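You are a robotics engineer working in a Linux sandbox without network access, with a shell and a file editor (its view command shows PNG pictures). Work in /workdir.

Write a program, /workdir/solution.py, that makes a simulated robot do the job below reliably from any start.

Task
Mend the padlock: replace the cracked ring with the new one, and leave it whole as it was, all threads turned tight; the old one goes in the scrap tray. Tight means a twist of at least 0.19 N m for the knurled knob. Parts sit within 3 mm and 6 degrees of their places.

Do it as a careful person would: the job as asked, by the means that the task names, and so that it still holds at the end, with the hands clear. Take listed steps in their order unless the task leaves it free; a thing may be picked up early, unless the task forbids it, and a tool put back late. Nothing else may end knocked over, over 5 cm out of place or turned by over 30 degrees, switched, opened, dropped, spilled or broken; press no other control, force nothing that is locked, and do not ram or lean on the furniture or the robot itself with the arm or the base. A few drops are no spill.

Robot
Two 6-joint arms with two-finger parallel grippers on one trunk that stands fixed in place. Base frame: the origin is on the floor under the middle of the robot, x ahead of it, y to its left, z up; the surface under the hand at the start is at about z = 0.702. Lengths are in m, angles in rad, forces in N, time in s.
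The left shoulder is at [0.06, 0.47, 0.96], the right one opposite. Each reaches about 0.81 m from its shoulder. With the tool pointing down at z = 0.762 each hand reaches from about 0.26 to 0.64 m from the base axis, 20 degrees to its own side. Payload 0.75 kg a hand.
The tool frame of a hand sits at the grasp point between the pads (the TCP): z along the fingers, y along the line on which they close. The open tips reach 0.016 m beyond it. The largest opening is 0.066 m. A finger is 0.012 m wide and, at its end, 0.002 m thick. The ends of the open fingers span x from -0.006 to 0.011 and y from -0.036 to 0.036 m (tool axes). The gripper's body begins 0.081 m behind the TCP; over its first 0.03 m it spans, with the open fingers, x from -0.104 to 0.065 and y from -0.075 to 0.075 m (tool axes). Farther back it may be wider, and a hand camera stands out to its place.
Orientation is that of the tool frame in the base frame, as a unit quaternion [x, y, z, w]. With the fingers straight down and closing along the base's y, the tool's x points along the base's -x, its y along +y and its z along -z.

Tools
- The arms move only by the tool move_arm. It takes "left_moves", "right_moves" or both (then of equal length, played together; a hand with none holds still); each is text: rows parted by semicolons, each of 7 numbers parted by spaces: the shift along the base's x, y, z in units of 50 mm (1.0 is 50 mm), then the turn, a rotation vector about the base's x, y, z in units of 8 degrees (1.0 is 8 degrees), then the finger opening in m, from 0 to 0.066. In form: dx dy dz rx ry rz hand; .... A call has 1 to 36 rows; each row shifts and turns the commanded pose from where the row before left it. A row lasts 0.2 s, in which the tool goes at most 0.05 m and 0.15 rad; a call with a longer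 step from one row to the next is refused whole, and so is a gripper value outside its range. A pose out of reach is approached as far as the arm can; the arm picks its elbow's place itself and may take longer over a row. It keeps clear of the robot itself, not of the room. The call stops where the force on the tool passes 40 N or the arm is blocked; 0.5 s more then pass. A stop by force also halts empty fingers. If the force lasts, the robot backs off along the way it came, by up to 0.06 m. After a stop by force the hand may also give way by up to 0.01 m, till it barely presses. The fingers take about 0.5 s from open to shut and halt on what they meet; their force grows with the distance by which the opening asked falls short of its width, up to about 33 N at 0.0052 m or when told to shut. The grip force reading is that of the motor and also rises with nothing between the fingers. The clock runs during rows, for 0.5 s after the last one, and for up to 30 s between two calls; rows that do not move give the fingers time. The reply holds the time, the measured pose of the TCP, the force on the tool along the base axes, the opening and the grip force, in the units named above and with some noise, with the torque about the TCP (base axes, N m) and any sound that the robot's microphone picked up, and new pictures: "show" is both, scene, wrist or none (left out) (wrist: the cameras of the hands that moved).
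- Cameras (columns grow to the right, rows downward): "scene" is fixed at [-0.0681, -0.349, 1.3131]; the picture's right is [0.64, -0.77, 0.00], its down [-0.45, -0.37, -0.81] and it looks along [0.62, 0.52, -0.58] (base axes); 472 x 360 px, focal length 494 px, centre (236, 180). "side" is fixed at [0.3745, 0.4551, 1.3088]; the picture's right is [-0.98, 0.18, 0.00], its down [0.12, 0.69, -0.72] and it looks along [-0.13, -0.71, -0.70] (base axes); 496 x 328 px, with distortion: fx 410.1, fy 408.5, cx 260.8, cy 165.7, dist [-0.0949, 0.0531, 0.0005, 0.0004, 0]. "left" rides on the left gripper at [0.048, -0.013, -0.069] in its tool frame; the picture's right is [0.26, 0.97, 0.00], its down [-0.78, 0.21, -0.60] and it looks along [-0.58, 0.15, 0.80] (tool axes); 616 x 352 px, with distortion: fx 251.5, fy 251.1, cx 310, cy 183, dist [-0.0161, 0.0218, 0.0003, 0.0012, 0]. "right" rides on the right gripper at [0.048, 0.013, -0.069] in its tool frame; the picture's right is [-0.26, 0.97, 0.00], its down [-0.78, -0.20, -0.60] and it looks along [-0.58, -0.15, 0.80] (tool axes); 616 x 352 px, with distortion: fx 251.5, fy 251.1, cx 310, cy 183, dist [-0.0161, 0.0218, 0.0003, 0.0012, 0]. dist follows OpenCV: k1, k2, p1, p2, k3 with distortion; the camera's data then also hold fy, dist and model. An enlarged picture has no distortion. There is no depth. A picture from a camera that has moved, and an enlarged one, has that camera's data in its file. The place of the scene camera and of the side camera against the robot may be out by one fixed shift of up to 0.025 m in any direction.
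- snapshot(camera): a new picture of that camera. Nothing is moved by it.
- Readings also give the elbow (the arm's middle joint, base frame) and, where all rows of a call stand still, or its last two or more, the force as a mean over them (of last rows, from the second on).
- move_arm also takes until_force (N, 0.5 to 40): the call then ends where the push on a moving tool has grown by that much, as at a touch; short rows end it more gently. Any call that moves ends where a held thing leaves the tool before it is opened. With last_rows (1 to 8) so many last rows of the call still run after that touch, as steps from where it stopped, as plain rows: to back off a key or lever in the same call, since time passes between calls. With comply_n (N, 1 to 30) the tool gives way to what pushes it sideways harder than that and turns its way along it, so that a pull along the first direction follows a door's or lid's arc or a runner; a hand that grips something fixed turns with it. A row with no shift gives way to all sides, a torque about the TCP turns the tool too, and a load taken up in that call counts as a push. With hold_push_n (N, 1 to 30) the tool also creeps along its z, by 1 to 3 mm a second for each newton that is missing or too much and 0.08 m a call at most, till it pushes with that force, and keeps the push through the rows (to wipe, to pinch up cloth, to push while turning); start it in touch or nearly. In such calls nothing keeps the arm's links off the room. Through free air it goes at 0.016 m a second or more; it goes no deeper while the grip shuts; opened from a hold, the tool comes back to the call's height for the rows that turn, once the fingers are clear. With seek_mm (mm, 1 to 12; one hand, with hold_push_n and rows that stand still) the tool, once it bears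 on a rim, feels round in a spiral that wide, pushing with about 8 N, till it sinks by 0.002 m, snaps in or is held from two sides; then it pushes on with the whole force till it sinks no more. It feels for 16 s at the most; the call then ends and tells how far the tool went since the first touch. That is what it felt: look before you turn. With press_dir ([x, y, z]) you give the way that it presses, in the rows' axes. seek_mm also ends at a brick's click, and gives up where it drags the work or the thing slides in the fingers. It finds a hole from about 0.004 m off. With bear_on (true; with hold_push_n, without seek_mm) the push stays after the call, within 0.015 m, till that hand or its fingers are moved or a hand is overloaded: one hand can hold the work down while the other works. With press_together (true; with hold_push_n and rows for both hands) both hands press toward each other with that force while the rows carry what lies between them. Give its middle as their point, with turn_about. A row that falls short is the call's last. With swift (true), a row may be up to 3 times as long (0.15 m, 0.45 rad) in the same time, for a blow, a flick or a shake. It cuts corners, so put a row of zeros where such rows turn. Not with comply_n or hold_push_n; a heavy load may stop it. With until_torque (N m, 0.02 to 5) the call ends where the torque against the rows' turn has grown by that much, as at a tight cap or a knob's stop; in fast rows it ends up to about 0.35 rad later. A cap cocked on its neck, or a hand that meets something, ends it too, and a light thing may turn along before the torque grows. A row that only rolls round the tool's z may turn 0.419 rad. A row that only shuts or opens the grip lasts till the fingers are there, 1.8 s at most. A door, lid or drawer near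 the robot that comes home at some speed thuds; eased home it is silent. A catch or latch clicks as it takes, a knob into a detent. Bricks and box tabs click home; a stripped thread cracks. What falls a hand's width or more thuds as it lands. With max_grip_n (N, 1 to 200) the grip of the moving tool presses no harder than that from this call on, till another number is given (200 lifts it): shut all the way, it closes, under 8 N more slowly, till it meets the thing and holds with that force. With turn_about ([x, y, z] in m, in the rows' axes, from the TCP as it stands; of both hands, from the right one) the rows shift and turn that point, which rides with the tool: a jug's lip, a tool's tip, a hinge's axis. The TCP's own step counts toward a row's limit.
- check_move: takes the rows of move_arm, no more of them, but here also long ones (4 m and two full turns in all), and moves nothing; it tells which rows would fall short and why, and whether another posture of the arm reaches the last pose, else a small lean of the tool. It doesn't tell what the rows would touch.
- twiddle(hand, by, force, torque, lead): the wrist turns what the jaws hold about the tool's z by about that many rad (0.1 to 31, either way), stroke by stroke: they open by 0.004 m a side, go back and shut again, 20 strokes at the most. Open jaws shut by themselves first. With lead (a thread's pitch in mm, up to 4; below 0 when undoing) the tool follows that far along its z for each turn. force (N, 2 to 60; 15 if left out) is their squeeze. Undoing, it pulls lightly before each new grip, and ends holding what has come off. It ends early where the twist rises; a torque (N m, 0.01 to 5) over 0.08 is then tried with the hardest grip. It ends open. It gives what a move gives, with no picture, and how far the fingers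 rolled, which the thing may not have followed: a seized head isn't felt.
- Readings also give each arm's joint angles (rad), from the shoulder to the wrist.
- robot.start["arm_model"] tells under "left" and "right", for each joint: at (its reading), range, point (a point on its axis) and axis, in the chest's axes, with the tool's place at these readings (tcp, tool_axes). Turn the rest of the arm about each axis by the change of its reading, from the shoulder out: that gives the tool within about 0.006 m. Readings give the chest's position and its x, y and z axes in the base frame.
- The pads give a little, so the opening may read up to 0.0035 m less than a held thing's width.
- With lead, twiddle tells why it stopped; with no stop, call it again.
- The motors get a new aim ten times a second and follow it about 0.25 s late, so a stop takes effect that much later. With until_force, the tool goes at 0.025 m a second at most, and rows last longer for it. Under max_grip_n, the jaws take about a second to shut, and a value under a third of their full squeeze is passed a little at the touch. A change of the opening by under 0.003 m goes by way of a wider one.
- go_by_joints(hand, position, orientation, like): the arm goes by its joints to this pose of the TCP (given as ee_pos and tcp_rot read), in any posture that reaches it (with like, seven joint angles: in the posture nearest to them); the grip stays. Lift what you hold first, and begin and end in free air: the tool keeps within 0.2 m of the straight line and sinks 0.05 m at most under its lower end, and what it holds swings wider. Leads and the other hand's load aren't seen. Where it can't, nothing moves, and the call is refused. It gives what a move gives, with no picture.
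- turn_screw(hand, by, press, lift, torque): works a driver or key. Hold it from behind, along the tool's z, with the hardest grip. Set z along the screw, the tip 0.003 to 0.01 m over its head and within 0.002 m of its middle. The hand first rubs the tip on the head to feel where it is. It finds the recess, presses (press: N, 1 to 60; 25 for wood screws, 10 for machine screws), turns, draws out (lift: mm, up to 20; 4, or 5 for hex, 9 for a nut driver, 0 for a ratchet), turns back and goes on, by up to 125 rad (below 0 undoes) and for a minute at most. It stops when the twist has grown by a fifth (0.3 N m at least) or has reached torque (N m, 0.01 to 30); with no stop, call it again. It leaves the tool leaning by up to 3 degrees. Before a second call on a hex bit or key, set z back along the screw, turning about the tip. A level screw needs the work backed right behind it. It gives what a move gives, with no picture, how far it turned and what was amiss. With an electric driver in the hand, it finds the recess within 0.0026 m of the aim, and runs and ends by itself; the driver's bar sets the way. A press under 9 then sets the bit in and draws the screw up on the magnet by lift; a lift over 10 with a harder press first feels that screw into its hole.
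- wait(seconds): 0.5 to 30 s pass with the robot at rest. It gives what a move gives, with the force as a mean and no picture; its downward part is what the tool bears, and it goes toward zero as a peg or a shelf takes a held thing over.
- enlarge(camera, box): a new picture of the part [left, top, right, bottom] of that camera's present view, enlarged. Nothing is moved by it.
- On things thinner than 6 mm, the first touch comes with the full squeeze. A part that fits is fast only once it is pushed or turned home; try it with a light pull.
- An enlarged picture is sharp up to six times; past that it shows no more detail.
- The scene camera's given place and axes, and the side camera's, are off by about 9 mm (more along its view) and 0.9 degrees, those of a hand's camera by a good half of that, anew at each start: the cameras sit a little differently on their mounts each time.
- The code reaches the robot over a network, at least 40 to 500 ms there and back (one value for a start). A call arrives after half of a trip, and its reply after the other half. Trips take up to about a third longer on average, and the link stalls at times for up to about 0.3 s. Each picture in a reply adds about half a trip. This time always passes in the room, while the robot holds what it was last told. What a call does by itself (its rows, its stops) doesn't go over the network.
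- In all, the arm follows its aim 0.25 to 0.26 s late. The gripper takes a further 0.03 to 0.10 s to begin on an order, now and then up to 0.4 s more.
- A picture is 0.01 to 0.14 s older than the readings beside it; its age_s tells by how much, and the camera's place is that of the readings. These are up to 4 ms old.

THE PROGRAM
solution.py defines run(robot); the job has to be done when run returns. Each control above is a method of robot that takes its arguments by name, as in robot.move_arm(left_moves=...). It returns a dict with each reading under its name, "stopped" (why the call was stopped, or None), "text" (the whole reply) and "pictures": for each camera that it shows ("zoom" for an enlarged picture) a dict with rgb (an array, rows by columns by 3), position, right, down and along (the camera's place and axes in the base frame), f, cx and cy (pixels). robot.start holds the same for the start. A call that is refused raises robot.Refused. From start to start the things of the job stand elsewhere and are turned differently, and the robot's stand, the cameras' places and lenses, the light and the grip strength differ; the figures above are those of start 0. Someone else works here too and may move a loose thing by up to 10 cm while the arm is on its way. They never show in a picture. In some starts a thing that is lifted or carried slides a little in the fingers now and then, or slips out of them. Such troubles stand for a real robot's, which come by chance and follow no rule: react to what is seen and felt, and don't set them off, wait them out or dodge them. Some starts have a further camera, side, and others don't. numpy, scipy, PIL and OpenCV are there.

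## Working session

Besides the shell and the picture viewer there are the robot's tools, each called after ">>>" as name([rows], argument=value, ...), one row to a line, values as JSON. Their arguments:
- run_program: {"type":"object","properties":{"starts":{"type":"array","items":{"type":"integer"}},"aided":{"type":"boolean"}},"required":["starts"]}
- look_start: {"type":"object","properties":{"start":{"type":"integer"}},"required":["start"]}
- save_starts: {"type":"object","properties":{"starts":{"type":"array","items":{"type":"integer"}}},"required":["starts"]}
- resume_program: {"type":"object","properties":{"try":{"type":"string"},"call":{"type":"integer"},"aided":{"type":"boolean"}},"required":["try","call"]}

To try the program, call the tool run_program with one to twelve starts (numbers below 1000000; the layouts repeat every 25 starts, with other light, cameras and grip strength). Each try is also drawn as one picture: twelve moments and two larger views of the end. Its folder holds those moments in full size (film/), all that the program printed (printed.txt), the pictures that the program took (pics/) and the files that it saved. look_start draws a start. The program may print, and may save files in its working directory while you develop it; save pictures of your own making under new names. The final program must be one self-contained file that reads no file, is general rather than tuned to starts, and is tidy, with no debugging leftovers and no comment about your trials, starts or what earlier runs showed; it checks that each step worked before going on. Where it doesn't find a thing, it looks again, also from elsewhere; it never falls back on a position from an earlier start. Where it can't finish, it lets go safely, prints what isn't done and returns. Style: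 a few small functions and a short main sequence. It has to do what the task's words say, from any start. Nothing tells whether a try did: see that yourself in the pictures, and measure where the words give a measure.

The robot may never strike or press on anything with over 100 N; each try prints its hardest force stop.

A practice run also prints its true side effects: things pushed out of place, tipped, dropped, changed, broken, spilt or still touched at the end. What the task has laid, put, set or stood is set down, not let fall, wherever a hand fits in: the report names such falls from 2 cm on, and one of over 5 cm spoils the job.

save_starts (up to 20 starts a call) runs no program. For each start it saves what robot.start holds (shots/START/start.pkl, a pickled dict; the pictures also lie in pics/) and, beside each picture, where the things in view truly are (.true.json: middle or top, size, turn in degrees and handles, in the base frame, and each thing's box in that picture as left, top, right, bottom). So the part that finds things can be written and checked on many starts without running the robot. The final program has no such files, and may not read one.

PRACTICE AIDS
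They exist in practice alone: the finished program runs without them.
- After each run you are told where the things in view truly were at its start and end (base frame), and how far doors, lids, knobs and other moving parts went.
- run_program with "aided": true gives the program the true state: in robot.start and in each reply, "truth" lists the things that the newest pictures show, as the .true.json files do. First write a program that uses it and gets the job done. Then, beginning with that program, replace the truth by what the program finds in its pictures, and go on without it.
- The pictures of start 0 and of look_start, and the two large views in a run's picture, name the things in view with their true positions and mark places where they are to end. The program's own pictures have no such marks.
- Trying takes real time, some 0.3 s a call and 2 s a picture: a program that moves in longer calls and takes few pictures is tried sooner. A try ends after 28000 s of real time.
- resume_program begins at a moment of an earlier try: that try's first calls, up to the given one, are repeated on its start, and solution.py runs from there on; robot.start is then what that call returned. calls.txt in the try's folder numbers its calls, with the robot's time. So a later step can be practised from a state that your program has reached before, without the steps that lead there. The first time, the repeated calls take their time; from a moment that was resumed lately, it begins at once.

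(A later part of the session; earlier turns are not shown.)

```bash
cd /workdir && cat dev/p5_job.py
```

```text
# ---------------------------------------------------------------- handling

GAPE = 14 * MM          # how much wider than a thing the fingers come down round it
RELEASE = 6 * MM        # and how much wider they open to let it go
ROOM = 1.5 * MM         # what the fingers keep from other things
PLATE_WEIGHT = 1.7      # N


def easiest(bench, arm, thing, tools, cost, gape, room=ROOM):
    """The first pose of the cheapest row of tool poses at all of which the arm's hand fits, or None."""
    cost = cost + arm.effort(tools).sum(axis=1) + 0.02 * norm(tools[:, 0] - arm.tool, axis=(1, 2))
    for row in tools[np.argsort(cost)[:min(np.isfinite(cost).sum(), 800)]]:
        if all(bench.fits(arm, tool, thing, gape, room) for tool in row):
            return row[0]
    return None


def choose_grasp(bench, thing, goal):
    """Employ an arm that can take a thing and give its tool pose; if there is one, a grasp that also suits the goal."""
    ways = ([thing.pose, goal], [thing.pose])[goal is None:]
    for room, places, arm, gape in itertools.product((ROOM, 0, -ROOM), ways, bench.arms, (GAPE, RELEASE)):
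        tool = easiest(bench, arm, thing, np.array(places) @ thing.grasps[:, None], -1.5 * lean(thing.grasps), gape, room)
        if tool is not None:
            bench.employ(arm)
            arm.grip = thing.shape.size[1] + gape
            return tool
    thing.lost = True
    raise Trouble('the %s cannot be reached' % thing.name)


def approach(bench, thing, choose):
    """Hover over the tool pose that choose gives, if any, and look at the thing, till that pose stays as it is."""
    tool = choose()
    for looks in range(4):
        if tool is None or looks and norm(gap(bench.arm.tool, raised(tool, HOVER)) * [1, 1, .2, .03, .03, .03]) < 0.012:
            return tool
        before = thing.pose
        bench.travel(raised(tool, HOVER))
        bench.inspect(thing)
        change = gap(before, thing.pose)
        tool = thing.pose @ inv(before) @ tool if looks and norm(change * [1, 1, 1, .03, .03, .03]) < 3 * MM else choose()
    raise Trouble('the %s is not seen clearly' % thing.name)


def close_on(arm, thing, tool):
    """Come down round a thing and shut the fingers; they have to stay at its height and as far apart as it is wide."""
    arm.settle(raised(tool, thing.shape.size[2] + 3 * MM), 2 * MM, 5 * MM)
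    arm.settle(tool, level=thing.leeway - MM)
    arm.set_grip(0)
    NOTE('closed', miss=gap(arm.tool, tool), opening=arm.opening)  #dev
    if not holds(arm, thing) or abs(gap(arm.tool, tool)[2]) > thing.leeway:
        raise Trouble('the fingers did not meet the %s squarely' % thing.name)


def holds(arm, thing):
    return abs(arm.opening - thing.shape.size[1]) < 4.5 * MM


def take_hold(bench, thing):
    thing.held = inv(bench.arm.tool) @ thing.pose
    thing.held[1, 3], bench.arm.burden = 0, PLATE_WEIGHT * (thing is bench.plate)


def on_padlock(bench, thing):
    frame = bench.bodies(*bench.things)
    return distance(carry(thing.pose, thing.shape.points), frame).min() < 0.01


def comes_off(bench, thing):
    """Pull lightly on a thing gripped on the padlock till it rises; if the padlock's weight hangs on it, let it back."""
    arm, start = bench.arm, bench.arm.tool
    if not on_padlock(bench, thing):
        return True
    for height in range(5 if thing is bench.knob else 13, 18, 4):
        arm.glide(raised(start, height * MM), free=False)
        NOTE('pull', step=gap(start, arm.tool), pull=arm.pull)  #dev
        if arm.pull > 4.8 + arm.burden / 2:
            break
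        if gap(start, arm.tool)[2] > 4 * MM:
            return True
    arm.settle(start)
    return False


def lift(bench, thing):
    bench.arm.glide(raised(bench.arm.tool, HOVER - 8 * MM * on_padlock(bench, thing)), 0.03)
    NOTE('lifted', pull=bench.arm.pull)  #dev
    bench.inspect(thing)


def pick(bench, thing, goal=None):
    """Take a thing and lift it clear, unless it is in the hand already."""
    if thing.held is None:
        tool = approach(bench, thing, lambda: choose_grasp(bench, thing, goal))
        NOTE('pick', T=thing.pose, tool=tool)  #dev
        close_on(bench.arm, thing, tool)
        take_hold(bench, thing)
        if not comes_off(bench, thing):
            thing.held = None
            raise Trouble('the %s sticks' % thing.name)
        lift(bench, thing)


def let_go(bench, thing):
    """Open the fingers, draw back, and see where the thing has come to lie."""
    arm = bench.arm
    thing.pose, thing.held = bench.rest(thing, arm.tool @ thing.held), None
    arm.set_grip(arm.opening + (GAPE if bench.fits(arm, raised(arm.tool, 4 * MM), thing, GAPE, 0) else RELEASE))
    arm.glide(raised(arm.tool, HOVER))
    if not thing.lost:
        bench.inspect(thing)


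def stances(thing):
    """Poses in which the hand can stand the held thing on the origin so that it is plain how it comes to lie."""
    poses = np.array([spun(yaw) @ pitched(tilt) @ DOWN @ thing.held for yaw in ABOUT for tilt in np.arange(-45, 50, 5) * DEG])
    poses[:, :3, 3] = np.outer((poses[:, 2, :3] @ thing.shape.points.T).min(axis=1), [0, 0, -1])
    return poses[(abs(poses[:, 2, 2]) > 0.88) | (abs(poses[:, 2, 2]) < 0.06)]


def choose_place(bench, thing, places, cost, gape):
    """Tool pose that brings the held thing, as upright as may be, to the best of the given poses; or None."""
    tools = places @ inv(thing.held)
    return easiest(bench, bench.arm, thing, tools.reshape(-1, 1, 4, 4), (cost + 5 * lean(places)).ravel(), gape)


def set_down(bench, thing, tool):
    NOTE('set down', T=tool @ thing.held, tool=tool)  #dev
    bench.arm.settle(raised(tool, 22 * MM), 2 * MM, 4 * MM)
    bench.arm.glide(raised(tool, 8 * MM))
    if bench.arm.lower(raised(tool, -MM)) > 7 * MM:
        bench.blocked.append((thing.shape, tool @ thing.held))
        raise Trouble('something is under the %s' % thing.name)
    let_go(bench, thing)


def lay_by(bench, thing, bound_for=(0, 0, 0)):
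    """Set the held thing down on a free part of the board, within reach of the arm nearest to where it is bound.

    A place where it could not be turned upright is not used again."""
    cell, grid = 5 * MM, square(0.2, 5 * MM)
    taken = bench.bodies(thing) + bench.blocked + GROUND[:1] + [(TRAY, bench.tray.pose)] * (not bench.tray.lost)
    room = np.minimum(distance(grid + [0, 0, cell], taken), (BOARD.size / 2 - abs(grid))[..., :2].min(axis=-1) + cell)
    room -= thing.shape.size[1] / 2
    spots = grid[::2, ::2][room[::2, ::2] > 6 * MM]
    places = np.array([pose(spot) for spot in spots])[:, None] @ stances(thing)
    ends = [places[..., :2, 3] + places[..., :2, 0] * side * np.diff(thing.shape.size[:2]) / 2 for side in (1, -1)]
    room = np.min([room[tuple(np.moveaxis(np.rint(end / cell).astype(int) + len(grid) // 2, -1, 0))] for end in ends], axis=0)
    shoulder = min((arm.shoulder for arm in bench.arms), key=lambda point: norm(point - bound_for))
    remote = norm(spots, axis=1) + ramp(norm((spots - shoulder)[:, :2], axis=1), 0.55, 0.7)
    facing = places[..., :2, 2] @ shoulder[:2]
    cost = np.where(room > 6 * MM, (0.5 + lean(places)) * ramp(room, 0.025, 0) + remote[:, None] - facing, np.inf)
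    for gape in GAPE + RELEASE, RELEASE:
        tool = choose_place(bench, thing, places, cost, gape)
        if tool is not None:
            if lean(tool @ thing.held) > 1:
                bench.blocked.append((thing.shape, tool @ thing.held))
            bench.travel(raised(tool, HOVER))
            return set_down(bench, thing, tool)
    bench.blocked.clear()
    raise Trouble('there is no room to set the %s down' % thing.name)


def held_squarely(knob):
    """Whether the knob's axis is about that of the wrist; if so, the two are taken to be parallel from here on."""
    squarely = lean(knob.held) > 175 * DEG and abs(knob.held[0, 3] - MM) < 2.5 * MM
    if squarely:
        knob.held = pose(knob.held[:3, 3]) @ DOWN
    return squarely


def slip_on(bench, thing, seat, within=3 * MM):
    """Lower the held thing over the spindle to its seat, feeling round where it bears on something."""
    arm, clear = bench.arm, STUD_TOP + thing.shape.size[2] / 2 - seat[2, 3] + 4.5 * MM
    bench.travel(raised(seat, clear + 12 * MM) @ inv(thing.held))
    bench.inspect(thing)
    if thing is bench.knob and not held_squarely(thing):
        raise Trouble('the knob has turned in the fingers')
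    tool = bench.frame @ seat @ inv(thing.held)
    arm.settle(raised(tool, clear), 0.7 * MM)
    for radius in (0, 3, 4, 5, 6, 6):
        if radius:
            arm.stir(tool, radius * MM)
        if arm.lower(tool) < within:
            return
    bench.look(); scene(bench)  #dev
    thing.lost = True
    raise Trouble('the %s does not go over the spindle' % thing.name)


def recover(bench):
    """After a trouble: see whether the hand still holds its load and can take it along, and draw back."""
    arm = bench.arm
    for thing in bench.load:
        if not (holds(arm, thing) and comes_off(bench, thing)):
            thing.pose, thing.held, thing.lost = arm.tool @ thing.held, None, True
    if not bench.load:
        arm.set_grip(min(arm.opening + RELEASE, OPEN))
    for _ in range(2 * (arm.tool[2, 3] < 0.13)):
        arm.nudge(np.r_[0, 0, 0.022, 0, 0, 0], free=False)
    arm.jump(arm.q)


# ---------------------------------------------------------------- the thread

STROKE = 5.2                        # rad that the wrist rolls at a go
RISE = 1.25 * MM * STROKE / (2 * np.pi)
THREAD = 8 * MM                     # how far the knob runs on the spindle
TIGHT = 0.19 + 0.1                  # N m, with what the wrist's friction adds to the reading
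STIFF = 0.11                        # and what a knob that runs freely stays under
UPRIGHT = spread(*[.002] * 3, *[1e-4] * 3)


def on_spindle(knob):
    return knob.held is None and norm(gap(knob.pose, raised(knob.seat, THREAD / 2))[:3]) < THREAD and lean(knob.pose) < 0.2


def on_knob(bench, at, roll):
    """Tool pose that grips the upright knob at a place, the wrist rolled that far."""
    outward = at - bench.arm.shoulder
    return pose(at, [0, 0, np.arctan2(outward[1], outward[0]) + roll]) @ bench.knob.grasp


def grip_knob(bench, roll):
    """Grip the knob on the spindle with the wrist rolled that far."""
    bench.employ(bench.arms[0])
    arm, knob = bench.arm, bench.knob
    arm.grip, knob.pose = KNOB.size[1] + GAPE, pose(knob.pose[:3, 3])
    above = raised(on_knob(bench, knob.pose[:3, 3], roll), 0.03)
    if norm(gap(arm.tool, above)[:3]) < 0.012 and lean(arm.tool) > 175 * DEG:
        arm.roll((arm.inverse(above) - arm.q) @ arm.leftward)
    else:
        bench.travel(above)
    bench.inspect(knob, UPRIGHT)
    close_on(arm, knob, on_knob(bench, knob.pose[:3, 3], roll))


def leave_knob(arm):
    stopped, above = arm.stopped, raised(arm.tool, 0.03)
    arm.roll(0)
    arm.set_grip(KNOB.size[1] + GAPE)
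    arm.glide(above)
    if stopped:
        arm.jump(arm.reach(above))


def wandered(arm, start):
    """Whether the fingers have slid sideways, as they do on a knob that doesn't turn with them."""
    return norm(gap(start, arm.tool)[:2]) > 4 * MM


def unscrew(bench, knob):
    for strokes in range(14):
        grip_knob(bench, -STROKE / 2)
        arm, start = bench.arm, bench.arm.tool
        arm.roll(0.4, pace=0.1)
        NOTE('loosen', twist=arm.twist, step=gap(start, arm.tool))  #dev
        if -arm.twist < STIFF and not wandered(arm, start):
            arm.roll(STROKE - 0.4)
            knob.pose = raised(knob.pose, RISE)
            take_hold(bench, knob)
            if (gap(knob.seat, knob.pose)[2] > THREAD + 0.4 * MM or strokes > 9) and comes_off(bench, knob):
                return lift(bench, knob)
            knob.held = None
        leave_knob(arm)
    raise Trouble('the knob does not come off')


def start_thread(bench, knob):
    pick(bench, knob)
    if knob.lost or not held_squarely(knob):
        return lay_by(bench, knob)
    slip_on(bench, knob, on_knob(bench, knob.seat[:3, 3] + [0, 0, THREAD], STROKE / 2) @ inv(knob.grasp), 1.5 * MM)
    bench.arm.roll(-STROKE, pressing=True)
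    knob.pose = bench.arm.tool @ knob.held
    NOTE('started', T=knob.pose)  #dev
    if norm(gap(bench.frame @ knob.seat, knob.pose)[:3]) < THREAD + 0.5 * MM or not comes_off(bench, knob):
        knob.held = None
        leave_knob(bench.arm)


def tighten(arm):
    """Turn the gripped knob on in steps, small ones once it resists; gives whether two readings in a row showed it tight."""
    start, twists, turned = arm.tool, [0, 0], 0
    while turned < STROKE and min(twists[-2:]) < TIGHT and not wandered(arm, start):
        step = 0.02 if max(twists[-5:]) > STIFF else 0.18
        arm.send([arm.aim - step * arm.leftward] * 2)
        twists.append(arm.twist)
        turned += step
    NOTE('twists', twists=np.round(twists[2:], 2).tolist(), step=gap(start, arm.tool))  #dev
    return min(twists[-2:]) >= TIGHT


def wind_on(bench, knob):
    """Turn the knob on, stroke by stroke, till it is tight."""
    for _ in range(14):
        grip_knob(bench, STROKE / 2)
        far = knob.pose[2, 3] - knob.seat[2, 3] > 2.6 * RISE
        bench.arm.roll(-STROKE * far, until_torque=STIFF)
        tight = not far and tighten(bench.arm)
        leave_knob(bench.arm)
        if tight:
            return
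    raise Trouble('the knob does not get tight')


# ---------------------------------------------------------------- the steps; each is repeated till it sees its work done

def set_aside(bench, thing):
    bench.find(thing)
    if thing.held is None and not on_padlock(bench, thing):
        return True
    if thing is bench.knob and on_spindle(thing):
        unscrew(bench, thing)
    pick(bench, thing)
    lay_by(bench, thing)


def scrap(bench, ring):
    def in_tray():
        return choose_place(bench, ring, pose(carry(tray.pose, [0, 0, -6 * MM])) @ stances(ring), 0, RELEASE)

    tray = bench.tray
    bench.find(ring)
    bench.find(tray)
    if ring.held is None and distance(ring.pose[:3, 3], [(TRAY, tray.pose)]) < 0:
        return True
    pick(bench, ring, None if on_padlock(bench, ring) else pose(gap(ring.pose, tray.pose)[:3]) @ ring.pose)
    tool = approach(bench, tray, in_tray)
    if tool is None:
        return lay_by(bench, ring, tray.pose[:3, 3])
    set_down(bench, ring, tool)


def fit_on(bench, thing):
    bench.find(thing)
    miss = gap(thing.pose, bench.frame @ thing.seat)
    NOTE('seated', miss=miss)  #dev
    if thing.held is None and norm(miss[:3]) < 2.5 * MM and norm(miss[3:]) < 3 * DEG:
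        return True
    pick(bench, thing, raised(thing.seat, 2 * MM))
    tool = thing.seat @ inv(thing.held)
    if thing.lost or lean(tool) < 122 * DEG or not bench.fits(bench.arm, raised(tool, 4 * MM), thing, RELEASE, -ROOM):
        return lay_by(bench, thing)
    slip_on(bench, thing, thing.seat)
    let_go(bench, thing)
    for azimuth in (180, 100, 260):
        if thing is bench.new and not thing.read and bench.face(thing.pose[:3, 3], 0.05, azimuth * DEG):
            bench.inspect(thing)


def screw_on(bench, knob):
    bench.find(knob)
    if not on_spindle(knob):
        return start_thread(bench, knob)
    wind_on(bench, knob)
    bench.inspect(knob, UPRIGHT)
    return gap(knob.seat, knob.pose)[2] < 2.5 * MM


def look_over(bench, ring):
    for thing in bench.tray, ring:
        if not (thing.lost or bench.load) and bench.face(thing.pose[:3, 3], 0.1, 0):
            bench.inspect(thing)
    return scrap(bench, ring)


def scene(b,p=(0,0,.07),cam='scene',z=6):  #dev
    pic=Picture(b.robot.start['pictures'][cam]);u=pic.project(carry(b.arm.board,p));W,H=pic.size  #dev
    b.robot.enlarge(camera=cam,box=[int(u[0]-W/2/z),int(u[1]-H/2/z),int(u[0]+W/2/z),int(u[1]+H/2/z)])  #dev


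def withdraw(bench):
    for thing in bench.load:
        lay_by(bench, thing)
    bench.retire()
    return True


def persist(bench, step, *things):
    """Repeat a step till it finds its work done; gives whether it did. Troubles and searches wear the patience too."""
    troubled, patience = False, 50 + bench.seeks
    while patience > bench.seeks:
        NOTE('STEP', step=step.__name__, thing=' '.join(t.name for t in things)); SAVE(bench, step, things)  #dev
        try:
            if troubled and bench.arm:
                recover(bench)
            if step(bench, *things):
                return True
            troubled, patience = False, patience - 2
        except (Trouble, bench.robot.Refused) as trouble:
            print('Trouble: %s' % trouble)
            NOTE('TROUBLE', why=str(trouble))  #dev
            troubled, patience = True, patience - 3
    return False


def run(robot):
    bench = Bench(robot)
    RESTORE(bench)  #dev
    job = [('find the parts', Bench.survey),
           ('take off the knob', set_aside, bench.knob),
           ('take off the end plate', set_aside, bench.plate),
           ('scrap the cracked ring', scrap, bench.old),
           ('fit the new ring', fit_on, bench.new),
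           ('put the end plate back', fit_on, bench.plate),
           ('screw the knob tight', screw_on, bench.knob),
           ('see that the cracked ring is still in the tray', look_over, bench.old)]
    while SKIP(job[0][1], job[0][2:]): job.pop(0)  #dev
    while job and persist(bench, *job[0][1:]):
        job.pop(0)
    persist(bench, withdraw)
    print('Not done: ' + ', '.join(words for words, *_ in job) if job else 'The padlock is mended.')
```

```bash
cd /workdir && cat dev/p1_shapes.py dev/p2_vision.py
```

```text
"""Mend the letter padlock: knob off, end plate off, change the top ring, end plate on, knob on and tight.

Unless said otherwise, poses are in the board's frame: the origin on its top under the spindle, x toward the pin."""
import functools
import itertools

import cv2
import numpy as np
from numpy.linalg import inv, norm
from scipy.spatial import ConvexHull
from scipy.spatial.transform import Rotation

MM, DEG, QUARTER = 0.001, np.pi / 180, np.pi / 2
OPEN = 0.066


class Trouble(Exception):
    """A step did not work."""


# ---------------------------------------------------------------- poses and shapes

def pose(shift=(0, 0, 0), turn=(0, 0, 0)):
    """4x4 pose from a shift and a rotation vector."""
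    T = np.eye(4)
    T[:3, :3], T[:3, 3] = cv2.Rodrigues(np.array(turn, float))[0], shift
    return T


def carry(T, points):
    return np.asarray(points) @ T[:3, :3].T + T[:3, 3]


def gap(a, b):
    """Shift and rotation vector that lead from pose a to pose b."""
    return np.r_[b[:3, 3] - a[:3, 3], Rotation.from_matrix(b[:3, :3] @ a[:3, :3].T).as_rotvec()]


def moved(T, step):
    """Pose T shifted, and turned about its own origin, by a step as gap gives it."""
    out = pose(turn=step[3:]) @ T
    out[:3, 3] = T[:3, 3] + step[:3]
    return out


def raised(T, height):
    return pose([0, 0, height]) @ T


def spun(angle):
    return pose(turn=[0, 0, angle])


def pitched(angle):
    return pose(turn=[0, angle, 0])


def lean(T):
    return np.arccos(np.clip(T[..., 2, 2], -1, 1))


def spread(*sigmas):
    return np.diag(np.square(sigmas))


def ramp(value, low, high):
    return np.clip((value - low) / (high - low), 0, 1)


def loop(x0, x1, half, radius, z):
    """Outline of a rectangle with rounded corners at height z; sizes in mm."""
    corners = [(x1 - radius, half - radius), (x0 + radius, half - radius),
               (x0 + radius, radius - half), (x1 - radius, radius - half)]
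    return np.array([[x + radius * np.cos(a), y + radius * np.sin(a), z] for k, (x, y) in enumerate(corners)
                     for a in np.linspace(k, k + 1, 11) * np.pi / 2]) * MM


def circle(radius, z, x=0):
    return loop(x - radius, x + radius, radius, radius, z)


TINTS = {
    'wood': lambda r, g, b: np.maximum(ramp(r - b, 25, 45) * ramp(g - b - .3 * (r - b), 0, 8) * ramp(g / r, 1.1, 1.03)
                                       * ramp(b / r, .17, .3), ramp(np.minimum(r, g), 185, 205)),
    'brass': lambda r, g, b: ramp(r, 35, 60) * ramp(g / r, .4, .5) * ramp(g / r, 1.05, .95) * ramp(b / r, .36, .24),
    'blue': lambda r, g, b: ramp(b / g, 1.15, 1.4) * ramp(b / r, 1.05, 1.4),
    'red': lambda r, g, b: ramp(r / g, 1.2, 1.45) * ramp(g - b - .3 * (r - b), 4, -4),
    'steel': lambda r, g, b: ramp(g / r, .5, .62) * ramp(g / r, 1.3, 1.1) * ramp(b / r, .2, .35) * ramp(b / r, 1.4, 1.15),
    'dark': lambda r, g, b: ramp(r, 110, 60),
    'any': lambda r, g, b: 0 * r + .5,
}


class Shape:
    """A convex body, which in pictures may consist of several convex parts.

    Rims are further edges, each with +1 if it shows whole from above, -1 if from below, else 0. Edges are looked for
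    only above the given z; on a body with two faces, above means toward the camera."""

    def __init__(self, tint, layers, rims=(), above=-1.0, parts=()):
        self.tint, self.points, self.rims, self.above, self.parts = tint, np.vstack(layers), rims, above, parts or [self]
        self.planes = np.unique(ConvexHull(self.points).equations.round(6), axis=0)
        self.size, self.core = np.ptp(self.points, axis=0), self.points * [0.62, 0.62, 0]

    def beyond(self, T, points):
        """How far each point lies outside each face of the body at pose T."""
        return carry(inv(T), points) @ self.planes[:, :3].T + self.planes[:, 3]


def distance(points, bodies):
    """Distance of each point from the nearest of the bodies, each a shape with its pose."""
    return np.min([shape.beyond(T, points).max(axis=-1) for shape, T, *_ in bodies], axis=0)


def box(xs, ys, zs):
    return Shape('any', [[[x * MM, y * MM, z * MM] for x in xs for y in ys for z in zs]])


BOARD = Shape('wood', [loop(-85, 85, 170, 0, z) for z in (-10, 0)])
BOARD_TOP = Shape('wood', [BOARD.points], [(loop(-18.5, 56.6, 18.5, 0, 9.5), 1)], above=-0.1 * MM)
POCKET = box((-36, 73), (-36, 36), (-200, 9.5))
GROUND = [(shape, np.eye(4)) for shape in (POCKET, box((-85, 85), (-170, 170), (-200, 0)), box((-900, 900), (-900, 900), (-200, -10)))]
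SHELF = box((168, 900), (-900, 900), (90, 260))
TRUNK = box((-900, 168), (-900, 900), (0, 940))     # in the base frame
TRAY = Shape('red', [loop(-x, x, x - 5, r, z) for x, r, z in ((38, 3, -11), (41.5, 5.5, -8.5), (42.7, 8.4, 10.7))])
TRAY_WALLS = [box((39.5 * s, 42.5 * s), (-37.5, 37.5), (-11, 11)) for s in (1, -1)] + [
    box((-42.5, 42.5), (34.5 * s, 37.5 * s), (-11, 11)) for s in (1, -1)]
TRAY_FLOOR = box((-42.5, 42.5), (-37.5, 37.5), (-11, -7))
STUD_TOP = 79 * MM
FRAME = [Shape('brass', [loop(-17.8, 55.8, 17.8, 11.4, z) for z in (9.5, 12)], above=11 * MM),
         Shape('any', [circle(17.7, 12), circle(17.7, 46.8), circle(16.5, 48)], above=13 * MM),
         Shape('any', [circle(6, z, 44) for z in (12, 61)], above=13 * MM),
         Shape('any', [circle(2.9, z, 44) for z in (61, 69)], above=62 * MM),
         Shape('any', [circle(6, z) for z in (48, 61)], above=49 * MM),
         Shape('any', [circle(3.8, 61), circle(3.8, 77.7), circle(2.7, 79)], above=62 * MM)]
RING = Shape('blue', [circle(r, z * s) for r, z in ((17.7, 4.8), (16.5, 6)) for s in (1, -1)],
             [(circle(r, 4.8 * s)[::way], s) for r, way in ((7.2, 1), (17.7, -1)) for s in (1, -1)], 4 * MM)
LETTERS = [[12, 25, 21, 3, 31, 26, 28, 19, 16, 18],     # A to H round a ring, each as one line (x, y, ...) in a cell of 45 by 28
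           [14, 14, 25, 14, 29, 11, 29, 7, 25, 4, 14, 4, 14, 25, 26, 24, 30, 22, 30, 17, 25, 14],
           [30, 8, 27, 4, 19, 4, 14, 8, 14, 19, 19, 25, 26, 25, 31, 21],
           [14, 4, 24, 4, 31, 10, 31, 19, 24, 25, 14, 25, 14, 4],
           [29, 4, 15, 4, 15, 14, 28, 14, 15, 14, 15, 25, 30, 25],
           [29, 4, 16, 4, 16, 16, 29, 16, 16, 16, 16, 26],
           [30, 7, 25, 4, 19, 4, 13, 9, 13, 20, 18, 24, 25, 24, 31, 22, 31, 16, 25, 16],
           [14, 4, 14, 25, 14, 14, 30, 14, 30, 4, 30, 25]]
PLATE = Shape('brass', [loop(-36.8, 36.8, 17.8, 11.4, z) for z in (-4, 4)],
              [(circle(4.4, 4 * s, x), s) for x in (25, -19) for s in (1, -1)])
HEAD = Shape('any', [circle(r, z) for r, z in ((9.4, -4.6), (13.5, -2.6), (13.5, 7.8), (10.75, 11))],
             [(circle(r, z), up) for r, z, up in ((9.4, -4.6, 0), (13.5, -2.6, 0), (13.5, 7.8, 0), (10.75, 11, 1))])
NECK = Shape('any', [circle(9, -11), circle(9, -4.6)], [(circle(r, -11), -1) for r in (9, 4.2)])
KNOB = Shape('steel', [HEAD.points[44:], circle(9, -11)], parts=[HEAD, NECK])
FINGERS = [Shape('dark', [np.array([[9, -.08, 16], [9, 1.6, 16], [-1.05, -.08, 16], [-1.05, 1.6, 16], [18.75, 4.5, -34],
                                    [18.75, 23.75, -34], [-17.8, 4.5, -34], [-30, 24, -34]]) * [MM, s * MM, MM]],
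                 above=-6 * MM) for s in (1, -1)]
KNUCKLES = [Shape('dark', [[[x * MM, s * y * MM, z * MM] for y in (3, 26) for x, z in
                            ((19, -32), (28, -38), (31, -47), (27, -80), (-36, -80), (-36, -40))]]) for s in (1, -1)]


# ---------------------------------------------------------------- pictures

class Picture:
    """An undistorted picture with its camera's pose and the bodies (shape, pose, margin) that stand in its view."""

    def __init__(self, data):
        rgb, self.f, self.bodies, self.earlier, self.streaks = data['rgb'], data['f'], [], None, {}
        self.centre, self.size = np.array([data['cx'], data['cy']]) - 0.5, np.array(rgb.shape[1::-1])
        if 'dist' in data:
            lens = np.array([[self.f, 0, self.centre[0]], [0, self.f, self.centre[1]], [0, 0, 1]])
            rgb = cv2.undistort(rgb, lens, np.array(data['dist']))
        self.rgb = cv2.GaussianBlur(rgb.astype(np.float32), (0, 0), 0.6)
        axes = np.array([data['right'], data['down'], data['along']]).T
        self.pose = pose(data['position'], Rotation.from_matrix(axes).as_rotvec())

    def project(self, points):
        seen = carry(inv(self.pose), points)
        return seen[..., :2] / np.maximum(seen[..., 2:], 2 * MM) * self.f + self.centre

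    def colours(self, pixels):
        pixels = np.clip(pixels, 0, self.size - 1).astype(np.float32)
        return cv2.remap(self.rgb, pixels, None, cv2.INTER_LINEAR)

    def clear(self, points, bodies):
        """Whether none of the bodies stands between the camera and each of the points."""
        clear = np.ones(points.shape[:-1], bool)
        for shape, T, margin in bodies:
            eye = shape.beyond(T, self.pose[:3, 3])
            closing = eye - shape.beyond(T, points[clear]) + 1e-12
            crossing = (eye - margin) / closing
            enters = np.where(closing > 0, crossing, 0).max(axis=-1, initial=0)
            clear[clear] = enters > np.where(closing < 0, crossing, 1).min(axis=-1, initial=1)
        return clear

    def sees(self, points, more=()):
        """Whether the points are in the picture with no body before them."""
        seen = (abs(self.project(points) - self.size / 2) < self.size / 2 - 3).all(axis=-1)
        seen[seen] = self.clear(points[seen], [*self.bodies, *more])
        return seen

    def agreement(self, pixels, normals, blur):
        """How clearly, from -1 to 1, edges run through the pixels across the normals, the picture being blurred that much."""
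        blur = 1.3 ** round(np.log(max(blur, 0.7)) / np.log(1.3))
        if blur not in self.streaks:
            smooth = cv2.GaussianBlur(np.sqrt(self.rgb + 10), (0, 0), blur) * blur
            slope = cv2.Sobel(smooth, -1, 1, 0) + 1j * cv2.Sobel(smooth, -1, 0, 1)
            self.streaks[blur] = (slope ** 2).sum(axis=2) / ((abs(slope) ** 2).sum(axis=2) + 2)
        column, row = np.moveaxis(np.clip(np.rint(pixels), 0, self.size - 1).astype(int), -1, 0)
        return (self.streaks[blur][row, column] @ (normals @ [1, -1j]) ** 2).real / (len(normals) + 5)

    def changed(self, points):
        """How much, from 0 to 1, the points look different from what an earlier picture from the same place showed."""
        if self.earlier is None:
            return 0
        now, pixels = self.colours(self.project(points)), self.earlier.project(points)
        differences = [norm(np.sqrt(now + 10) - np.sqrt(self.earlier.colours(pixels + shift) + 10), axis=-1)
                       for shift in itertools.product((-1, 0, 1), repeat=2)]
        return ramp(np.min(differences, axis=0), 0.8, 2.5) * self.earlier.sees(points)


def tinted(name, colours):
    return TINTS[name](*np.moveaxis(colours + 4, -1, 0))


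def trace(pic, T, path, side=1):
    """Points every few pixels round a closed path on a thing at pose T, with their normals in the picture."""
    path = np.vstack([path, path[0]])
    steps = np.diff(pic.project(carry(T, path)), axis=0)
    run = np.r_[0, np.cumsum(np.minimum(norm(steps, axis=1), 900) + 1e-9)]
    at = np.arange(0.5, run[-1], min(4, run[-1] / 24 + 0.1))
    normals = steps[np.searchsorted(run, at) - 1] @ [[0, -side], [side, 0]]
    return np.array([np.interp(at, run, c) for c in path.T]).T, normals / (norm(normals, axis=1)[:, None] + 1e-12)


def outline(pic, T, shape):
    """Points on the silhouette and the facing rims of a shape at pose T, with normals that lead out of it."""
    eye, rows = (inv(T) @ pic.pose)[:3, 3], []
    for part in shape.parts:
        order = cv2.convexHull(pic.project(carry(T, part.points)).astype(np.float32), returnPoints=False)[:, 0]
        face = round(eye[2] / norm(eye)) if len(part.rims) > 1 else 1
        for path, up in (part.points[order], None), *part.rims:
            points, normals = trace(pic, T, path, up or 1)
            screens = [(other, T, 0.3 * MM) for other in shape.parts if other is not part]
            screens += [] if up is None or (eye[2] - path[0, 2]) * up > 0 else [(part, T, -0.05 * MM)]
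            keep = ((points[:, 2] * face > part.above) | (face == 0)) & pic.clear(carry(T, points), screens)
            rows.append(np.hstack([carry(T, points), normals])[keep])
    return np.hsplit(np.vstack(rows), [3])


def edges(pic, tint, pixels, normals, reach):
    """Offsets along the normals of the best edge within reach (pixels), and whether there is one."""
    along = np.arange(-reach - 2, reach + 2.1, 0.5)
    lines = pixels[:, None] + along[:, None] * normals[:, None]
    across = (normals @ [[0, 1], [-1, 0]])[:, None]
    colour = sum(pic.colours(lines + k * across) for k in (-1, 0, 1)) / 3
    slope, inside = norm(colour[:, 5:-3] - colour[:, 3:-5], axis=2), tinted(tint, colour)
    peak = (slope >= np.roll(slope, 1, 1)) & (slope >= np.roll(slope, -1, 1)) & (slope > 6)
    peak[:, [0, -1]] = False
    near = np.exp(-(along[4:-4] / reach) ** 2)
    score = peak * np.sqrt(slope) * near * (0.1 + inside[:, :-8]) * (1.4 - inside[:, 8:])
    row, best = np.arange(len(score)), np.maximum(score.argmax(axis=1), 1)
    a, b, c = (slope[row, best + k] for k in (-1, 0, 1))
    return along[4 + best] + np.clip(0.25 * (a - c) / (a - 2 * b + c - 1e-6), -.5, .5), score.max(axis=1) > 0


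def sightings(pic, pieces, reach):
    """Visible outline points of shapes at their poses, with normals, the offsets of their edges and which have one."""
    rows = [np.zeros((0, 7))]
    for shape, T in pieces:
        points, normals = outline(pic, T, shape)
        keep = pic.sees(points, [(other, at, 0.3 * MM) for other, at in pieces if other is not shape])
        if keep.any():
            found = edges(pic, shape.tint, pic.project(points[keep]), normals[keep], reach)
            rows.append(np.column_stack([points[keep], normals[keep], *found]))
    rows = np.vstack(rows)
    return rows[:, :3], rows[:, 3:5], rows[:, 5], rows[:, 6] > 0


def fit(pic, pieces, T, doubt, reach, step=np.zeros(6)):
    """Fit a thing (shapes with their poses on it) to the picture's edges. T and the covariance doubt are the guess.

    Gives the step from T in the thing's own frame, the covariance that is left and the share of its outline found."""
    left, share, grain = doubt, 0.0, max(1, pic.f / 400)
    for reach in grain * np.geomspace(reach, 2.5, 2 + int(2 * np.log(reach / 2.5))):
        now = T @ pose(step[:3], step[3:])
        points, normals, offset, found = sightings(pic, [(shape, now @ at) for shape, at in pieces], reach)
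        if len(points) < 12:
            return step, doubt, 0.0
        pixels = pic.project(points)
        nudges = [T @ pose(s[:3], s[3:]) @ inv(now) for s in step + 1e-5 * np.eye(6)]
        slopes = np.array([((pic.project(carry(n, points)) - pixels) * normals).sum(1) for n in nudges]).T / 1e-5
        wanted = offset + slopes @ step
        for width in reach * np.array([1, .6, .4, .3, .3]):
            weight = found / (1 + ((wanted - slopes @ step) / width) ** 2) ** 2 / (0.8 + reach / 8) ** 2
            left = inv(inv(doubt) + slopes.T @ (slopes * weight[:, None]))
            step = left @ slopes.T @ (weight * wanted)
        good = found & (abs(wanted - slopes @ step) < 1.2 * grain)
        share = good.sum() / (len(good) + 5)
    DEBUG(pic, pixels, good)  #dev
    return step, left, share


def square(half, cell):
    """Points of a level grid round the origin."""
    count = int(half / cell)
    return np.mgrid[-count:count + 1, -count:count + 1, :1][..., 0].transpose(1, 2, 0) * cell


def match(pics, shape, centre, half, turns):
    """Level poses within half (x, y) of the centre at which the shape stands out by its tint or as a change, best first."""
    def mean(area):
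        sums = [cv2.filter2D(layer, -1, area / area.sum())[near] for layer in (votes, views)]
        return sums[0] / (sums[1] + 0.5)

    cell, rim, radius = shape.size[0] / 60 + MM, shape.size[1] / 6, norm(shape.size[:2]) / 2
    grid, around = square(max(half) + radius + rim, cell) + centre, square(radius + rim, cell)
    near, top = (abs(grid - centre)[..., :2] < half).all(axis=-1), grid + [0, 0, shape.points[:, 2].max()]
    votes, views, scores = 0.0, 0.0, []
    for pic in pics:
        colours, seen = pic.colours(pic.project(top)), pic.sees(top)
        more = tinted('red', colours) + 3 * tinted('brass', colours) if shape is BOARD else 2 * pic.changed(top)
        votes, views = votes + (2 * tinted(shape.parts[0].tint, colours) + more - 1) * seen, views + seen
    for turn in turns:
        out = shape.beyond(raised(spun(turn), MM), around).max(axis=-1)
        scores.append((mean(out < 0) - mean((out >= 0) & (out < rim))) / 2)
    scores, spots = np.array(scores), grid[near]
    while scores.max() > 0.12:
        turn, spot = np.unravel_index(scores.argmax(), scores.shape)
        NOTE('match', thing=shape.tint, score=scores.max(), T=pose(spots[spot], [0, 0, turns[turn]]))  #dev
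        yield pose(spots[spot], [0, 0, turns[turn]])
        scores[:, norm(spots - spots[spot], axis=1) < 1.5 * radius] = 0


def read_letters(pics, T, known):
    """The pose T of a ring, turned so that its letters run upright from its x axis; None if they can't be read.

    If they are known to do so roughly, less of them has to be made out."""
    def strokes(band):
        return np.subtract(*(cv2.GaussianBlur(np.tile(band, 3), (0, 0), blur) for blur in (1, 4)))[:, 360:720]

    def overlap(a, b):
        return np.fft.irfft((np.fft.rfft(a) * np.fft.rfft(b).conj()).sum(axis=-2))

    angle, z = np.meshgrid(np.arange(360) * DEG, np.linspace(4.1, -4.1, 28) * MM)
    outward = np.dstack([np.cos(angle), np.sin(angle), 0 * z])
    points = carry(T, outward * RING.size[0] / 2 + z[..., None] * [0, 0, 1])
    lines = [np.reshape(line, (-1, 2)) + [45 * k, 0] for k, line in enumerate(LETTERS)]
    letters = strokes(cv2.polylines(np.zeros(z.shape, np.float32), lines, False, 1, 3))
    wanted = np.array([[np.roll(np.rot90(letters, 2 * flip), rise, 0) for flip in (0, 1)] for rise in range(-6, 7)])
    scores, share, nearby = np.zeros((2, 360)), 0, np.arange(-15, 16)
    for pic in pics:
        rays = pic.pose[:3, 3] - points
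        seen = pic.sees(points) & ((outward @ T[:3, :3].T * rays).sum(axis=2) > 0.15 * norm(rays, axis=2))
        shown = strokes(pic.colours(pic.project(points))[..., 1]) * seen
        likeness = overlap(shown, wanted) / (norm(shown) * np.sqrt(abs(overlap(seen, wanted ** 2))) + 1e-6)
        scores, share = scores + likeness.max(axis=0) * seen.mean(), share + seen.mean()
    scores /= max(share, 0.19)
    scores[0, nearby] += 0.12 * known
    flip, turn = np.unravel_index(scores.argmax(), scores.shape)
    best, scores[flip, (turn + nearby) % 360] = scores.max(), 0
    NOTE('letters', score=float(best), next=float(scores.max()), flip=int(flip), turn=int((turn + 180) % 360 - 180), seen=share)  #dev
    return T @ spun(turn * DEG) @ pose(turn=[flip * np.pi, 0, 0]) if best > max(scores.max(), 0.55) + 0.12 else None


def credit(pic, shape, T, colour=0.5, blur=0.3 * MM, shifts=np.zeros((1, 3))):
    """How well, up to 1, the picture shows the edges of a shape at pose T, for each of some small shifts.

    The wrong colour takes that share of it away."""
    (points, normals), core = outline(pic, T, shape), carry(T, shape.core[::4])
    seen, core = pic.sees(points), core[pic.sees(core)]
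    if not len(core) or not seen.any():
        return np.zeros(len(shifts))
    some = np.flatnonzero(seen)[::seen.sum() // 150 + 1]
    offsets = (pic.project(T[:3, 3] + shifts) - pic.project(T[:3, 3]))[:, None]
    edge = pic.agreement(pic.project(points[some]) + offsets, normals[some], blur * pic.f / norm(gap(T, pic.pose)[:3]))
    tint = tinted(shape.tint, pic.colours(pic.project(core) + offsets)).mean(axis=1)
    return edge * ramp(seen.mean(), 0, 0.5) * (1 - colour * ramp(tint, 0.5, 0))


def slide(pic, shape, T, slack):
    """The pose T, shifted level by up to slack to where the shape shows best."""
    shifts = square(slack, MM).reshape(-1, 3)
    return pose(shifts[credit(pic, shape, T, blur=0.8 * MM, shifts=shifts).argmax()]) @ T


def refine(pic, shape, T, doubt, reach=8, axes=np.eye(4)):
    """Pose of a shape fitted from the guess T, whose doubt is given along the axes of another pose."""
    about = pose(T[:3, 3] - axes[:3, 3]) @ axes
    step = fit(pic, [(shape, inv(about) @ T)], about, doubt, reach)[0]
    return about @ pose(step[:3], step[3:]) @ inv(about) @ T
```

```bash
cd /workdir && cat dev/devhead.py dev/devtail.py dev/ed.py mk.sh l.sh; cat dev/state.py; cat dev/mock.py | head -80; ls runs 2>/dev/null | tail -15; ls
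```

```text
import pickle, traceback
_LOG=[]
class Rec:
    def __init__(s,robot):
        s.robot=robot; s.start=robot.start; s.Refused=robot.Refused; s.resumed=robot.start['time']>1
        if s.resumed: s.start=pickle.load(open('/workdir/runs/%s/log.pkl'%open('/workdir/dev/resume.txt').read().split()[0],'rb'))[0][2]
        _LOG.append(('start',{},s.start))
    def __getattr__(s,n):
        f=getattr(s.robot,n)
        def g(**k):
            r=f(**k); _LOG.append((n,k,r)); return r
        return g
def NOTE(n,**k): _LOG.append(('note',k,{'text':n}))
def DEBUG(pic,pixels,good): _LOG.append(('dots',dict(pixels=pixels.astype('f'),good=good),{'text':''}))
def TRUTH(name):
    for n,k,r in _LOG[::-1]:
        for t in r.get('truth') or []:
            if t['name']==name: return t
_SKIP=[]
def _plain(d): return {k:v for k,v in d.items() if k not in('robot','lens','reply','shape','grasps','grasp','seat','arms','arm','things','knob','plate','old','new','tray','survey','views','viewed','attitudes','least_credit','leeway','blocked')}
def SAVE(b,step,things):
    import copy
    views={a.name:[dict(p.__dict__,bodies=[],streaks={}) for p in a.views] for a in b.arms}
    _LOG.append(('dots0',dict(views=views,viewed={a.name:[(_SHAPES().index(s),T,m) for s,T,m in a.viewed] for a in b.arms},**copy.deepcopy(dict(step=(step.__name__,[t.name for t in things]),bench=_plain(b.__dict__),arm=b.arm and b.arm.name,arms=[_plain(a.__dict__) for a in b.arms],things=[_plain(t.__dict__) for t in b.things]))),{'text':''}))
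def _SHAPES(): return [BOARD,POCKET,TRAY,RING,PLATE,KNOB]+TRAY_WALLS+[TRAY_FLOOR]+FRAME+FINGERS+KNUCKLES
def RESTORE(b):
    if not b.robot.resumed: return False
    run,call=open('/workdir/dev/resume.txt').read().split();c=0;S=None
    L=pickle.load(open('/workdir/runs/%s/log.pkl'%run,'rb'));c=L[0][1].get('first',0)
    for n,k,r in L[1:]:
        if n not in('note','dots','dots0'): c+=1
        if n=='dots0' and c==int(call) and 'step' in k: S=k
    _LOG[0][1]['first']=int(call)
    b.__dict__.update(S['bench']);b.arm=[a for a in b.arms if a.name==S['arm']][0]
    b.arms.sort(key=lambda a:a.name!=S['arms'][0]['name'])
    for o,d in zip(b.arms+b.things,S['arms']+S['things']): o.__dict__.update({k:v for k,v in d.items() if k not in('sag','weight')})
    for a in b.arms:
        a.viewed=[(_SHAPES()[i],T,m) for i,T,m in S['viewed'][a.name]]
        for d in (S['views'] or {}).get(a.name,[]):
            p=Picture.__new__(Picture);p.__dict__.update(d);a.views.append(p)
    _SKIP.append(S['step']);return True
def SKIP(step,things):
    if _SKIP and _SKIP[0]==(step.__name__,[t.name for t in things]): _SKIP.clear()
    return bool(_SKIP)
def _pp(p): return p and dict(p.__dict__,rgb=p.rgb.astype('f2'),streaks={},earlier=_pp(p.earlier),bodies=[(_SHAPES().index(s),P,m) for s,P,m in p.bodies])
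def SEEK(b,thing,pics,at,n=[0]):
    n[0]+=1
    if n[0]>14: return
    import copy
    _LOG.append(('dots0',dict(seek=thing.name,at=at,pics=[_pp(p) for p in pics],frame=b.frame,things=copy.deepcopy([_plain(t.__dict__) for t in b.things])),{'text':''}))

_run=run
def run(robot):
    try: _run(Rec(robot))
    except Exception as e: print('CRASH',repr(e),[(f.name,f.lineno) for f in traceback.extract_tb(e.__traceback__)][2:])
    finally: pickle.dump(_LOG,open('log.pkl','wb'))
import glob
def F(n): return glob.glob('/workdir/dev/p%d_*.py'%n)[0]
def sub(n,a,b):
    s=open(F(n)).read();assert s.count(a)==1,(n,a,s.count(a));open(F(n),'w').write(s.replace(a,b))
def between(n,a,b,new):
    s=open(F(n)).read();assert s.count(a)==1,(n,a,s.count(a));i=s.index(a);j=s.index(b,i+1) if b else len(s);open(F(n),'w').write(s[:i]+new+s[j:])
#!/bin/bash
cd /workdir; cat dev/devhead.py dev/p[0-9]_*.py $@ dev/devtail.py > solution.py; python3 -m py_compile solution.py; date
#!/bin/bash
python3 /workdir/dev/log.py "$@" | grep -v '# follow\|# learn\|frame T\|# lower ' | sed 's/move_arm //; s/  */ /g' | cut -c1-${W:-190}
from off import *
import pickle
SH=[BOARD,POCKET,TRAY,RING,PLATE,KNOB]+TRAY_WALLS+[TRAY_FLOOR]+FRAME+FINGERS+KNUCKLES
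def state(run,call):
    L=pickle.load(open('/workdir/runs/%s/log.pkl'%run,'rb'));c=0
    for n,k,r in L[1:]:
        if n not in('note','dots','dots0'): c+=1
        if n=='dots0' and c==call and 'step' in k: S=k
    b=Bench(Fake(L[0][2]));b.__dict__.update(S['bench']);b.arm=[a for a in b.arms if a.name==S['arm']][0]
    b.arms.sort(key=lambda a:a.name!=S['arms'][0]['name'])
    for o,d in zip(b.arms+b.things,S['arms']+S['things']): o.__dict__.update(d)
    return b
# kinematic mock: tests the planners on all layouts
exec(open('/workdir/dev/off.py').read())
import time
class M:
    Refused=RuntimeError
    def __init__(s,st): s.start=pickle.load(open(f'/workdir/shots/{st}/start.pkl','rb'))
def send(a,aims,**o):
    B.rows+=len(aims)+4
    for q in aims:
        T=a.tool_at(q-a.sag);pts=hand_points(round(max(a.grip,a.opening),3))
        c=distance(carry(T,pts),B.bodies(min(B.things[:4],key=lambda t:norm(t.pose[:3,3]-T[:3,3])-(t.held is not None)))+GROUND).min()
        if c<-.001: B.warn.add('hit %.0f %s'%(c*1000,sys._getframe(2).f_code.co_name))
        if (q!=np.clip(q,*a.limits)).any(): B.warn.add('limit')
    a.stopped=None
    if 'until_torque' in o: B.knob.pose=raised(B.knob.pose,-RISE)
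    a.aim=aims[-1];a.read=a.aim-a.sag;a.opening=a.grip;a.twist=1;a.pull=6*(norm(B.knob.pose[:2,3])<.005 and .079<B.knob.pose[2,3]<.088 and a.grip==0)
    if a.grip==0: a.opening=min(B.things,key=lambda t:norm(t.pose[:3,3]-a.tool[:3,3])-(t.held is not None)).shape.size[1]
def jump(a,q): a.aim=q+a.sag;a.read=a.aim-a.sag
Arm.send=send;Arm.jump=jump;FRICTION=FRICTION*0
def inspect(b,t,doubt=None):
    doubt=1
    b.bodies();b.rows+=2
    if t.held is None and doubt is None and t is not b.tray and not (t is b.new and norm(t.pose[:3,3]-b.ring0)<.001): t.pose=b.rest(t,t.pose)
    t.read=True;t.lost=False
def _find(b,t): t.lost=False
Bench.find=_find;Bench.inspect=inspect;Bench.look=lambda b:None;scene=lambda *a,**k:None
def setup(st,rng=None):
    global B
    tr=shot_truth(st);B=b=Bench(M(st));b.rows=0;b.warn=set();c=np.array(tr['mending board']['centre']);c[2]=.712
    for a in b.arms:a.rough_board=pose(c);a.views=[0]
    b.arms.sort(key=lambda a:norm(a.shoulder));b.employ(b.arms[0])
    for t,n in((b.new,'new ring'),(b.tray,'scrap tray')):
        p=tr[n]['centre']-c;d=np.where(abs(p[:2])-[.085,.17]==(abs(p[:2])-[.085,.17]).max(),np.sign(p[:2]),0)
        t.pose=pose(p,np.cross([0,0,1],[*d,0])*tr[n]['tilt']*DEG)@spun((tr[n]['yaw']+90*(t is b.new))*DEG);t.lost=False
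    b.ring0=b.new.pose[:3,3].copy()
    return b
def go(st,b):
    NOTES.clear();t=time.time();out='';arms=''
    try:
        for step, thing in ((set_aside, b.knob), (set_aside, b.plate), (scrap, b.old),(fit_on, b.new), (fit_on, b.plate), (screw_on, b.knob)):
            if not persist(b,step,thing): raise Trouble(thing.name)
            arms+=b.arm.name[0]
        persist(b,withdraw)
    except Trouble as e: out='FAIL %s'%e
    s=' '.join('%s(%d,%d)%s'%(n[0],k['T'][0,3]*1000,k['T'][1,3]*1000,'/%d'%(180.5-lean(k['tool'])/DEG) if lean(k['tool'])<3.1 else '') for n,k in NOTES if n in('pick','set down'))
    print(st,arms,'%.1fs sim %ds'%(time.time()-t,b.rows*.2),s,out,b.warn or '')
if __name__=='__main__':
  for st in [int(a) for a in sys.argv[1:]] or range(25): go(st,setup(st))
028_start121
028_start122
028_start123
029_start124
029_start125
029_start126
029_start131
029_start133
029_start136
029_start143
029_start145
029_start146
029_start147
029_start148
029_start149
__pycache__
a1.py
a2.py
a3.py
a4.py
a5.py
a6.py
a7.py
a8.py
b1.py
b10.py
b11.py
b2.py
b3.py
b4.py
b5.py
b6.py
b7.py
b8.py
b9.py
dev
l.sh
mk.sh
mont.py
pics
runs
shots
solution.py
start0
summ.py
summ2.py
tile.py
v
```

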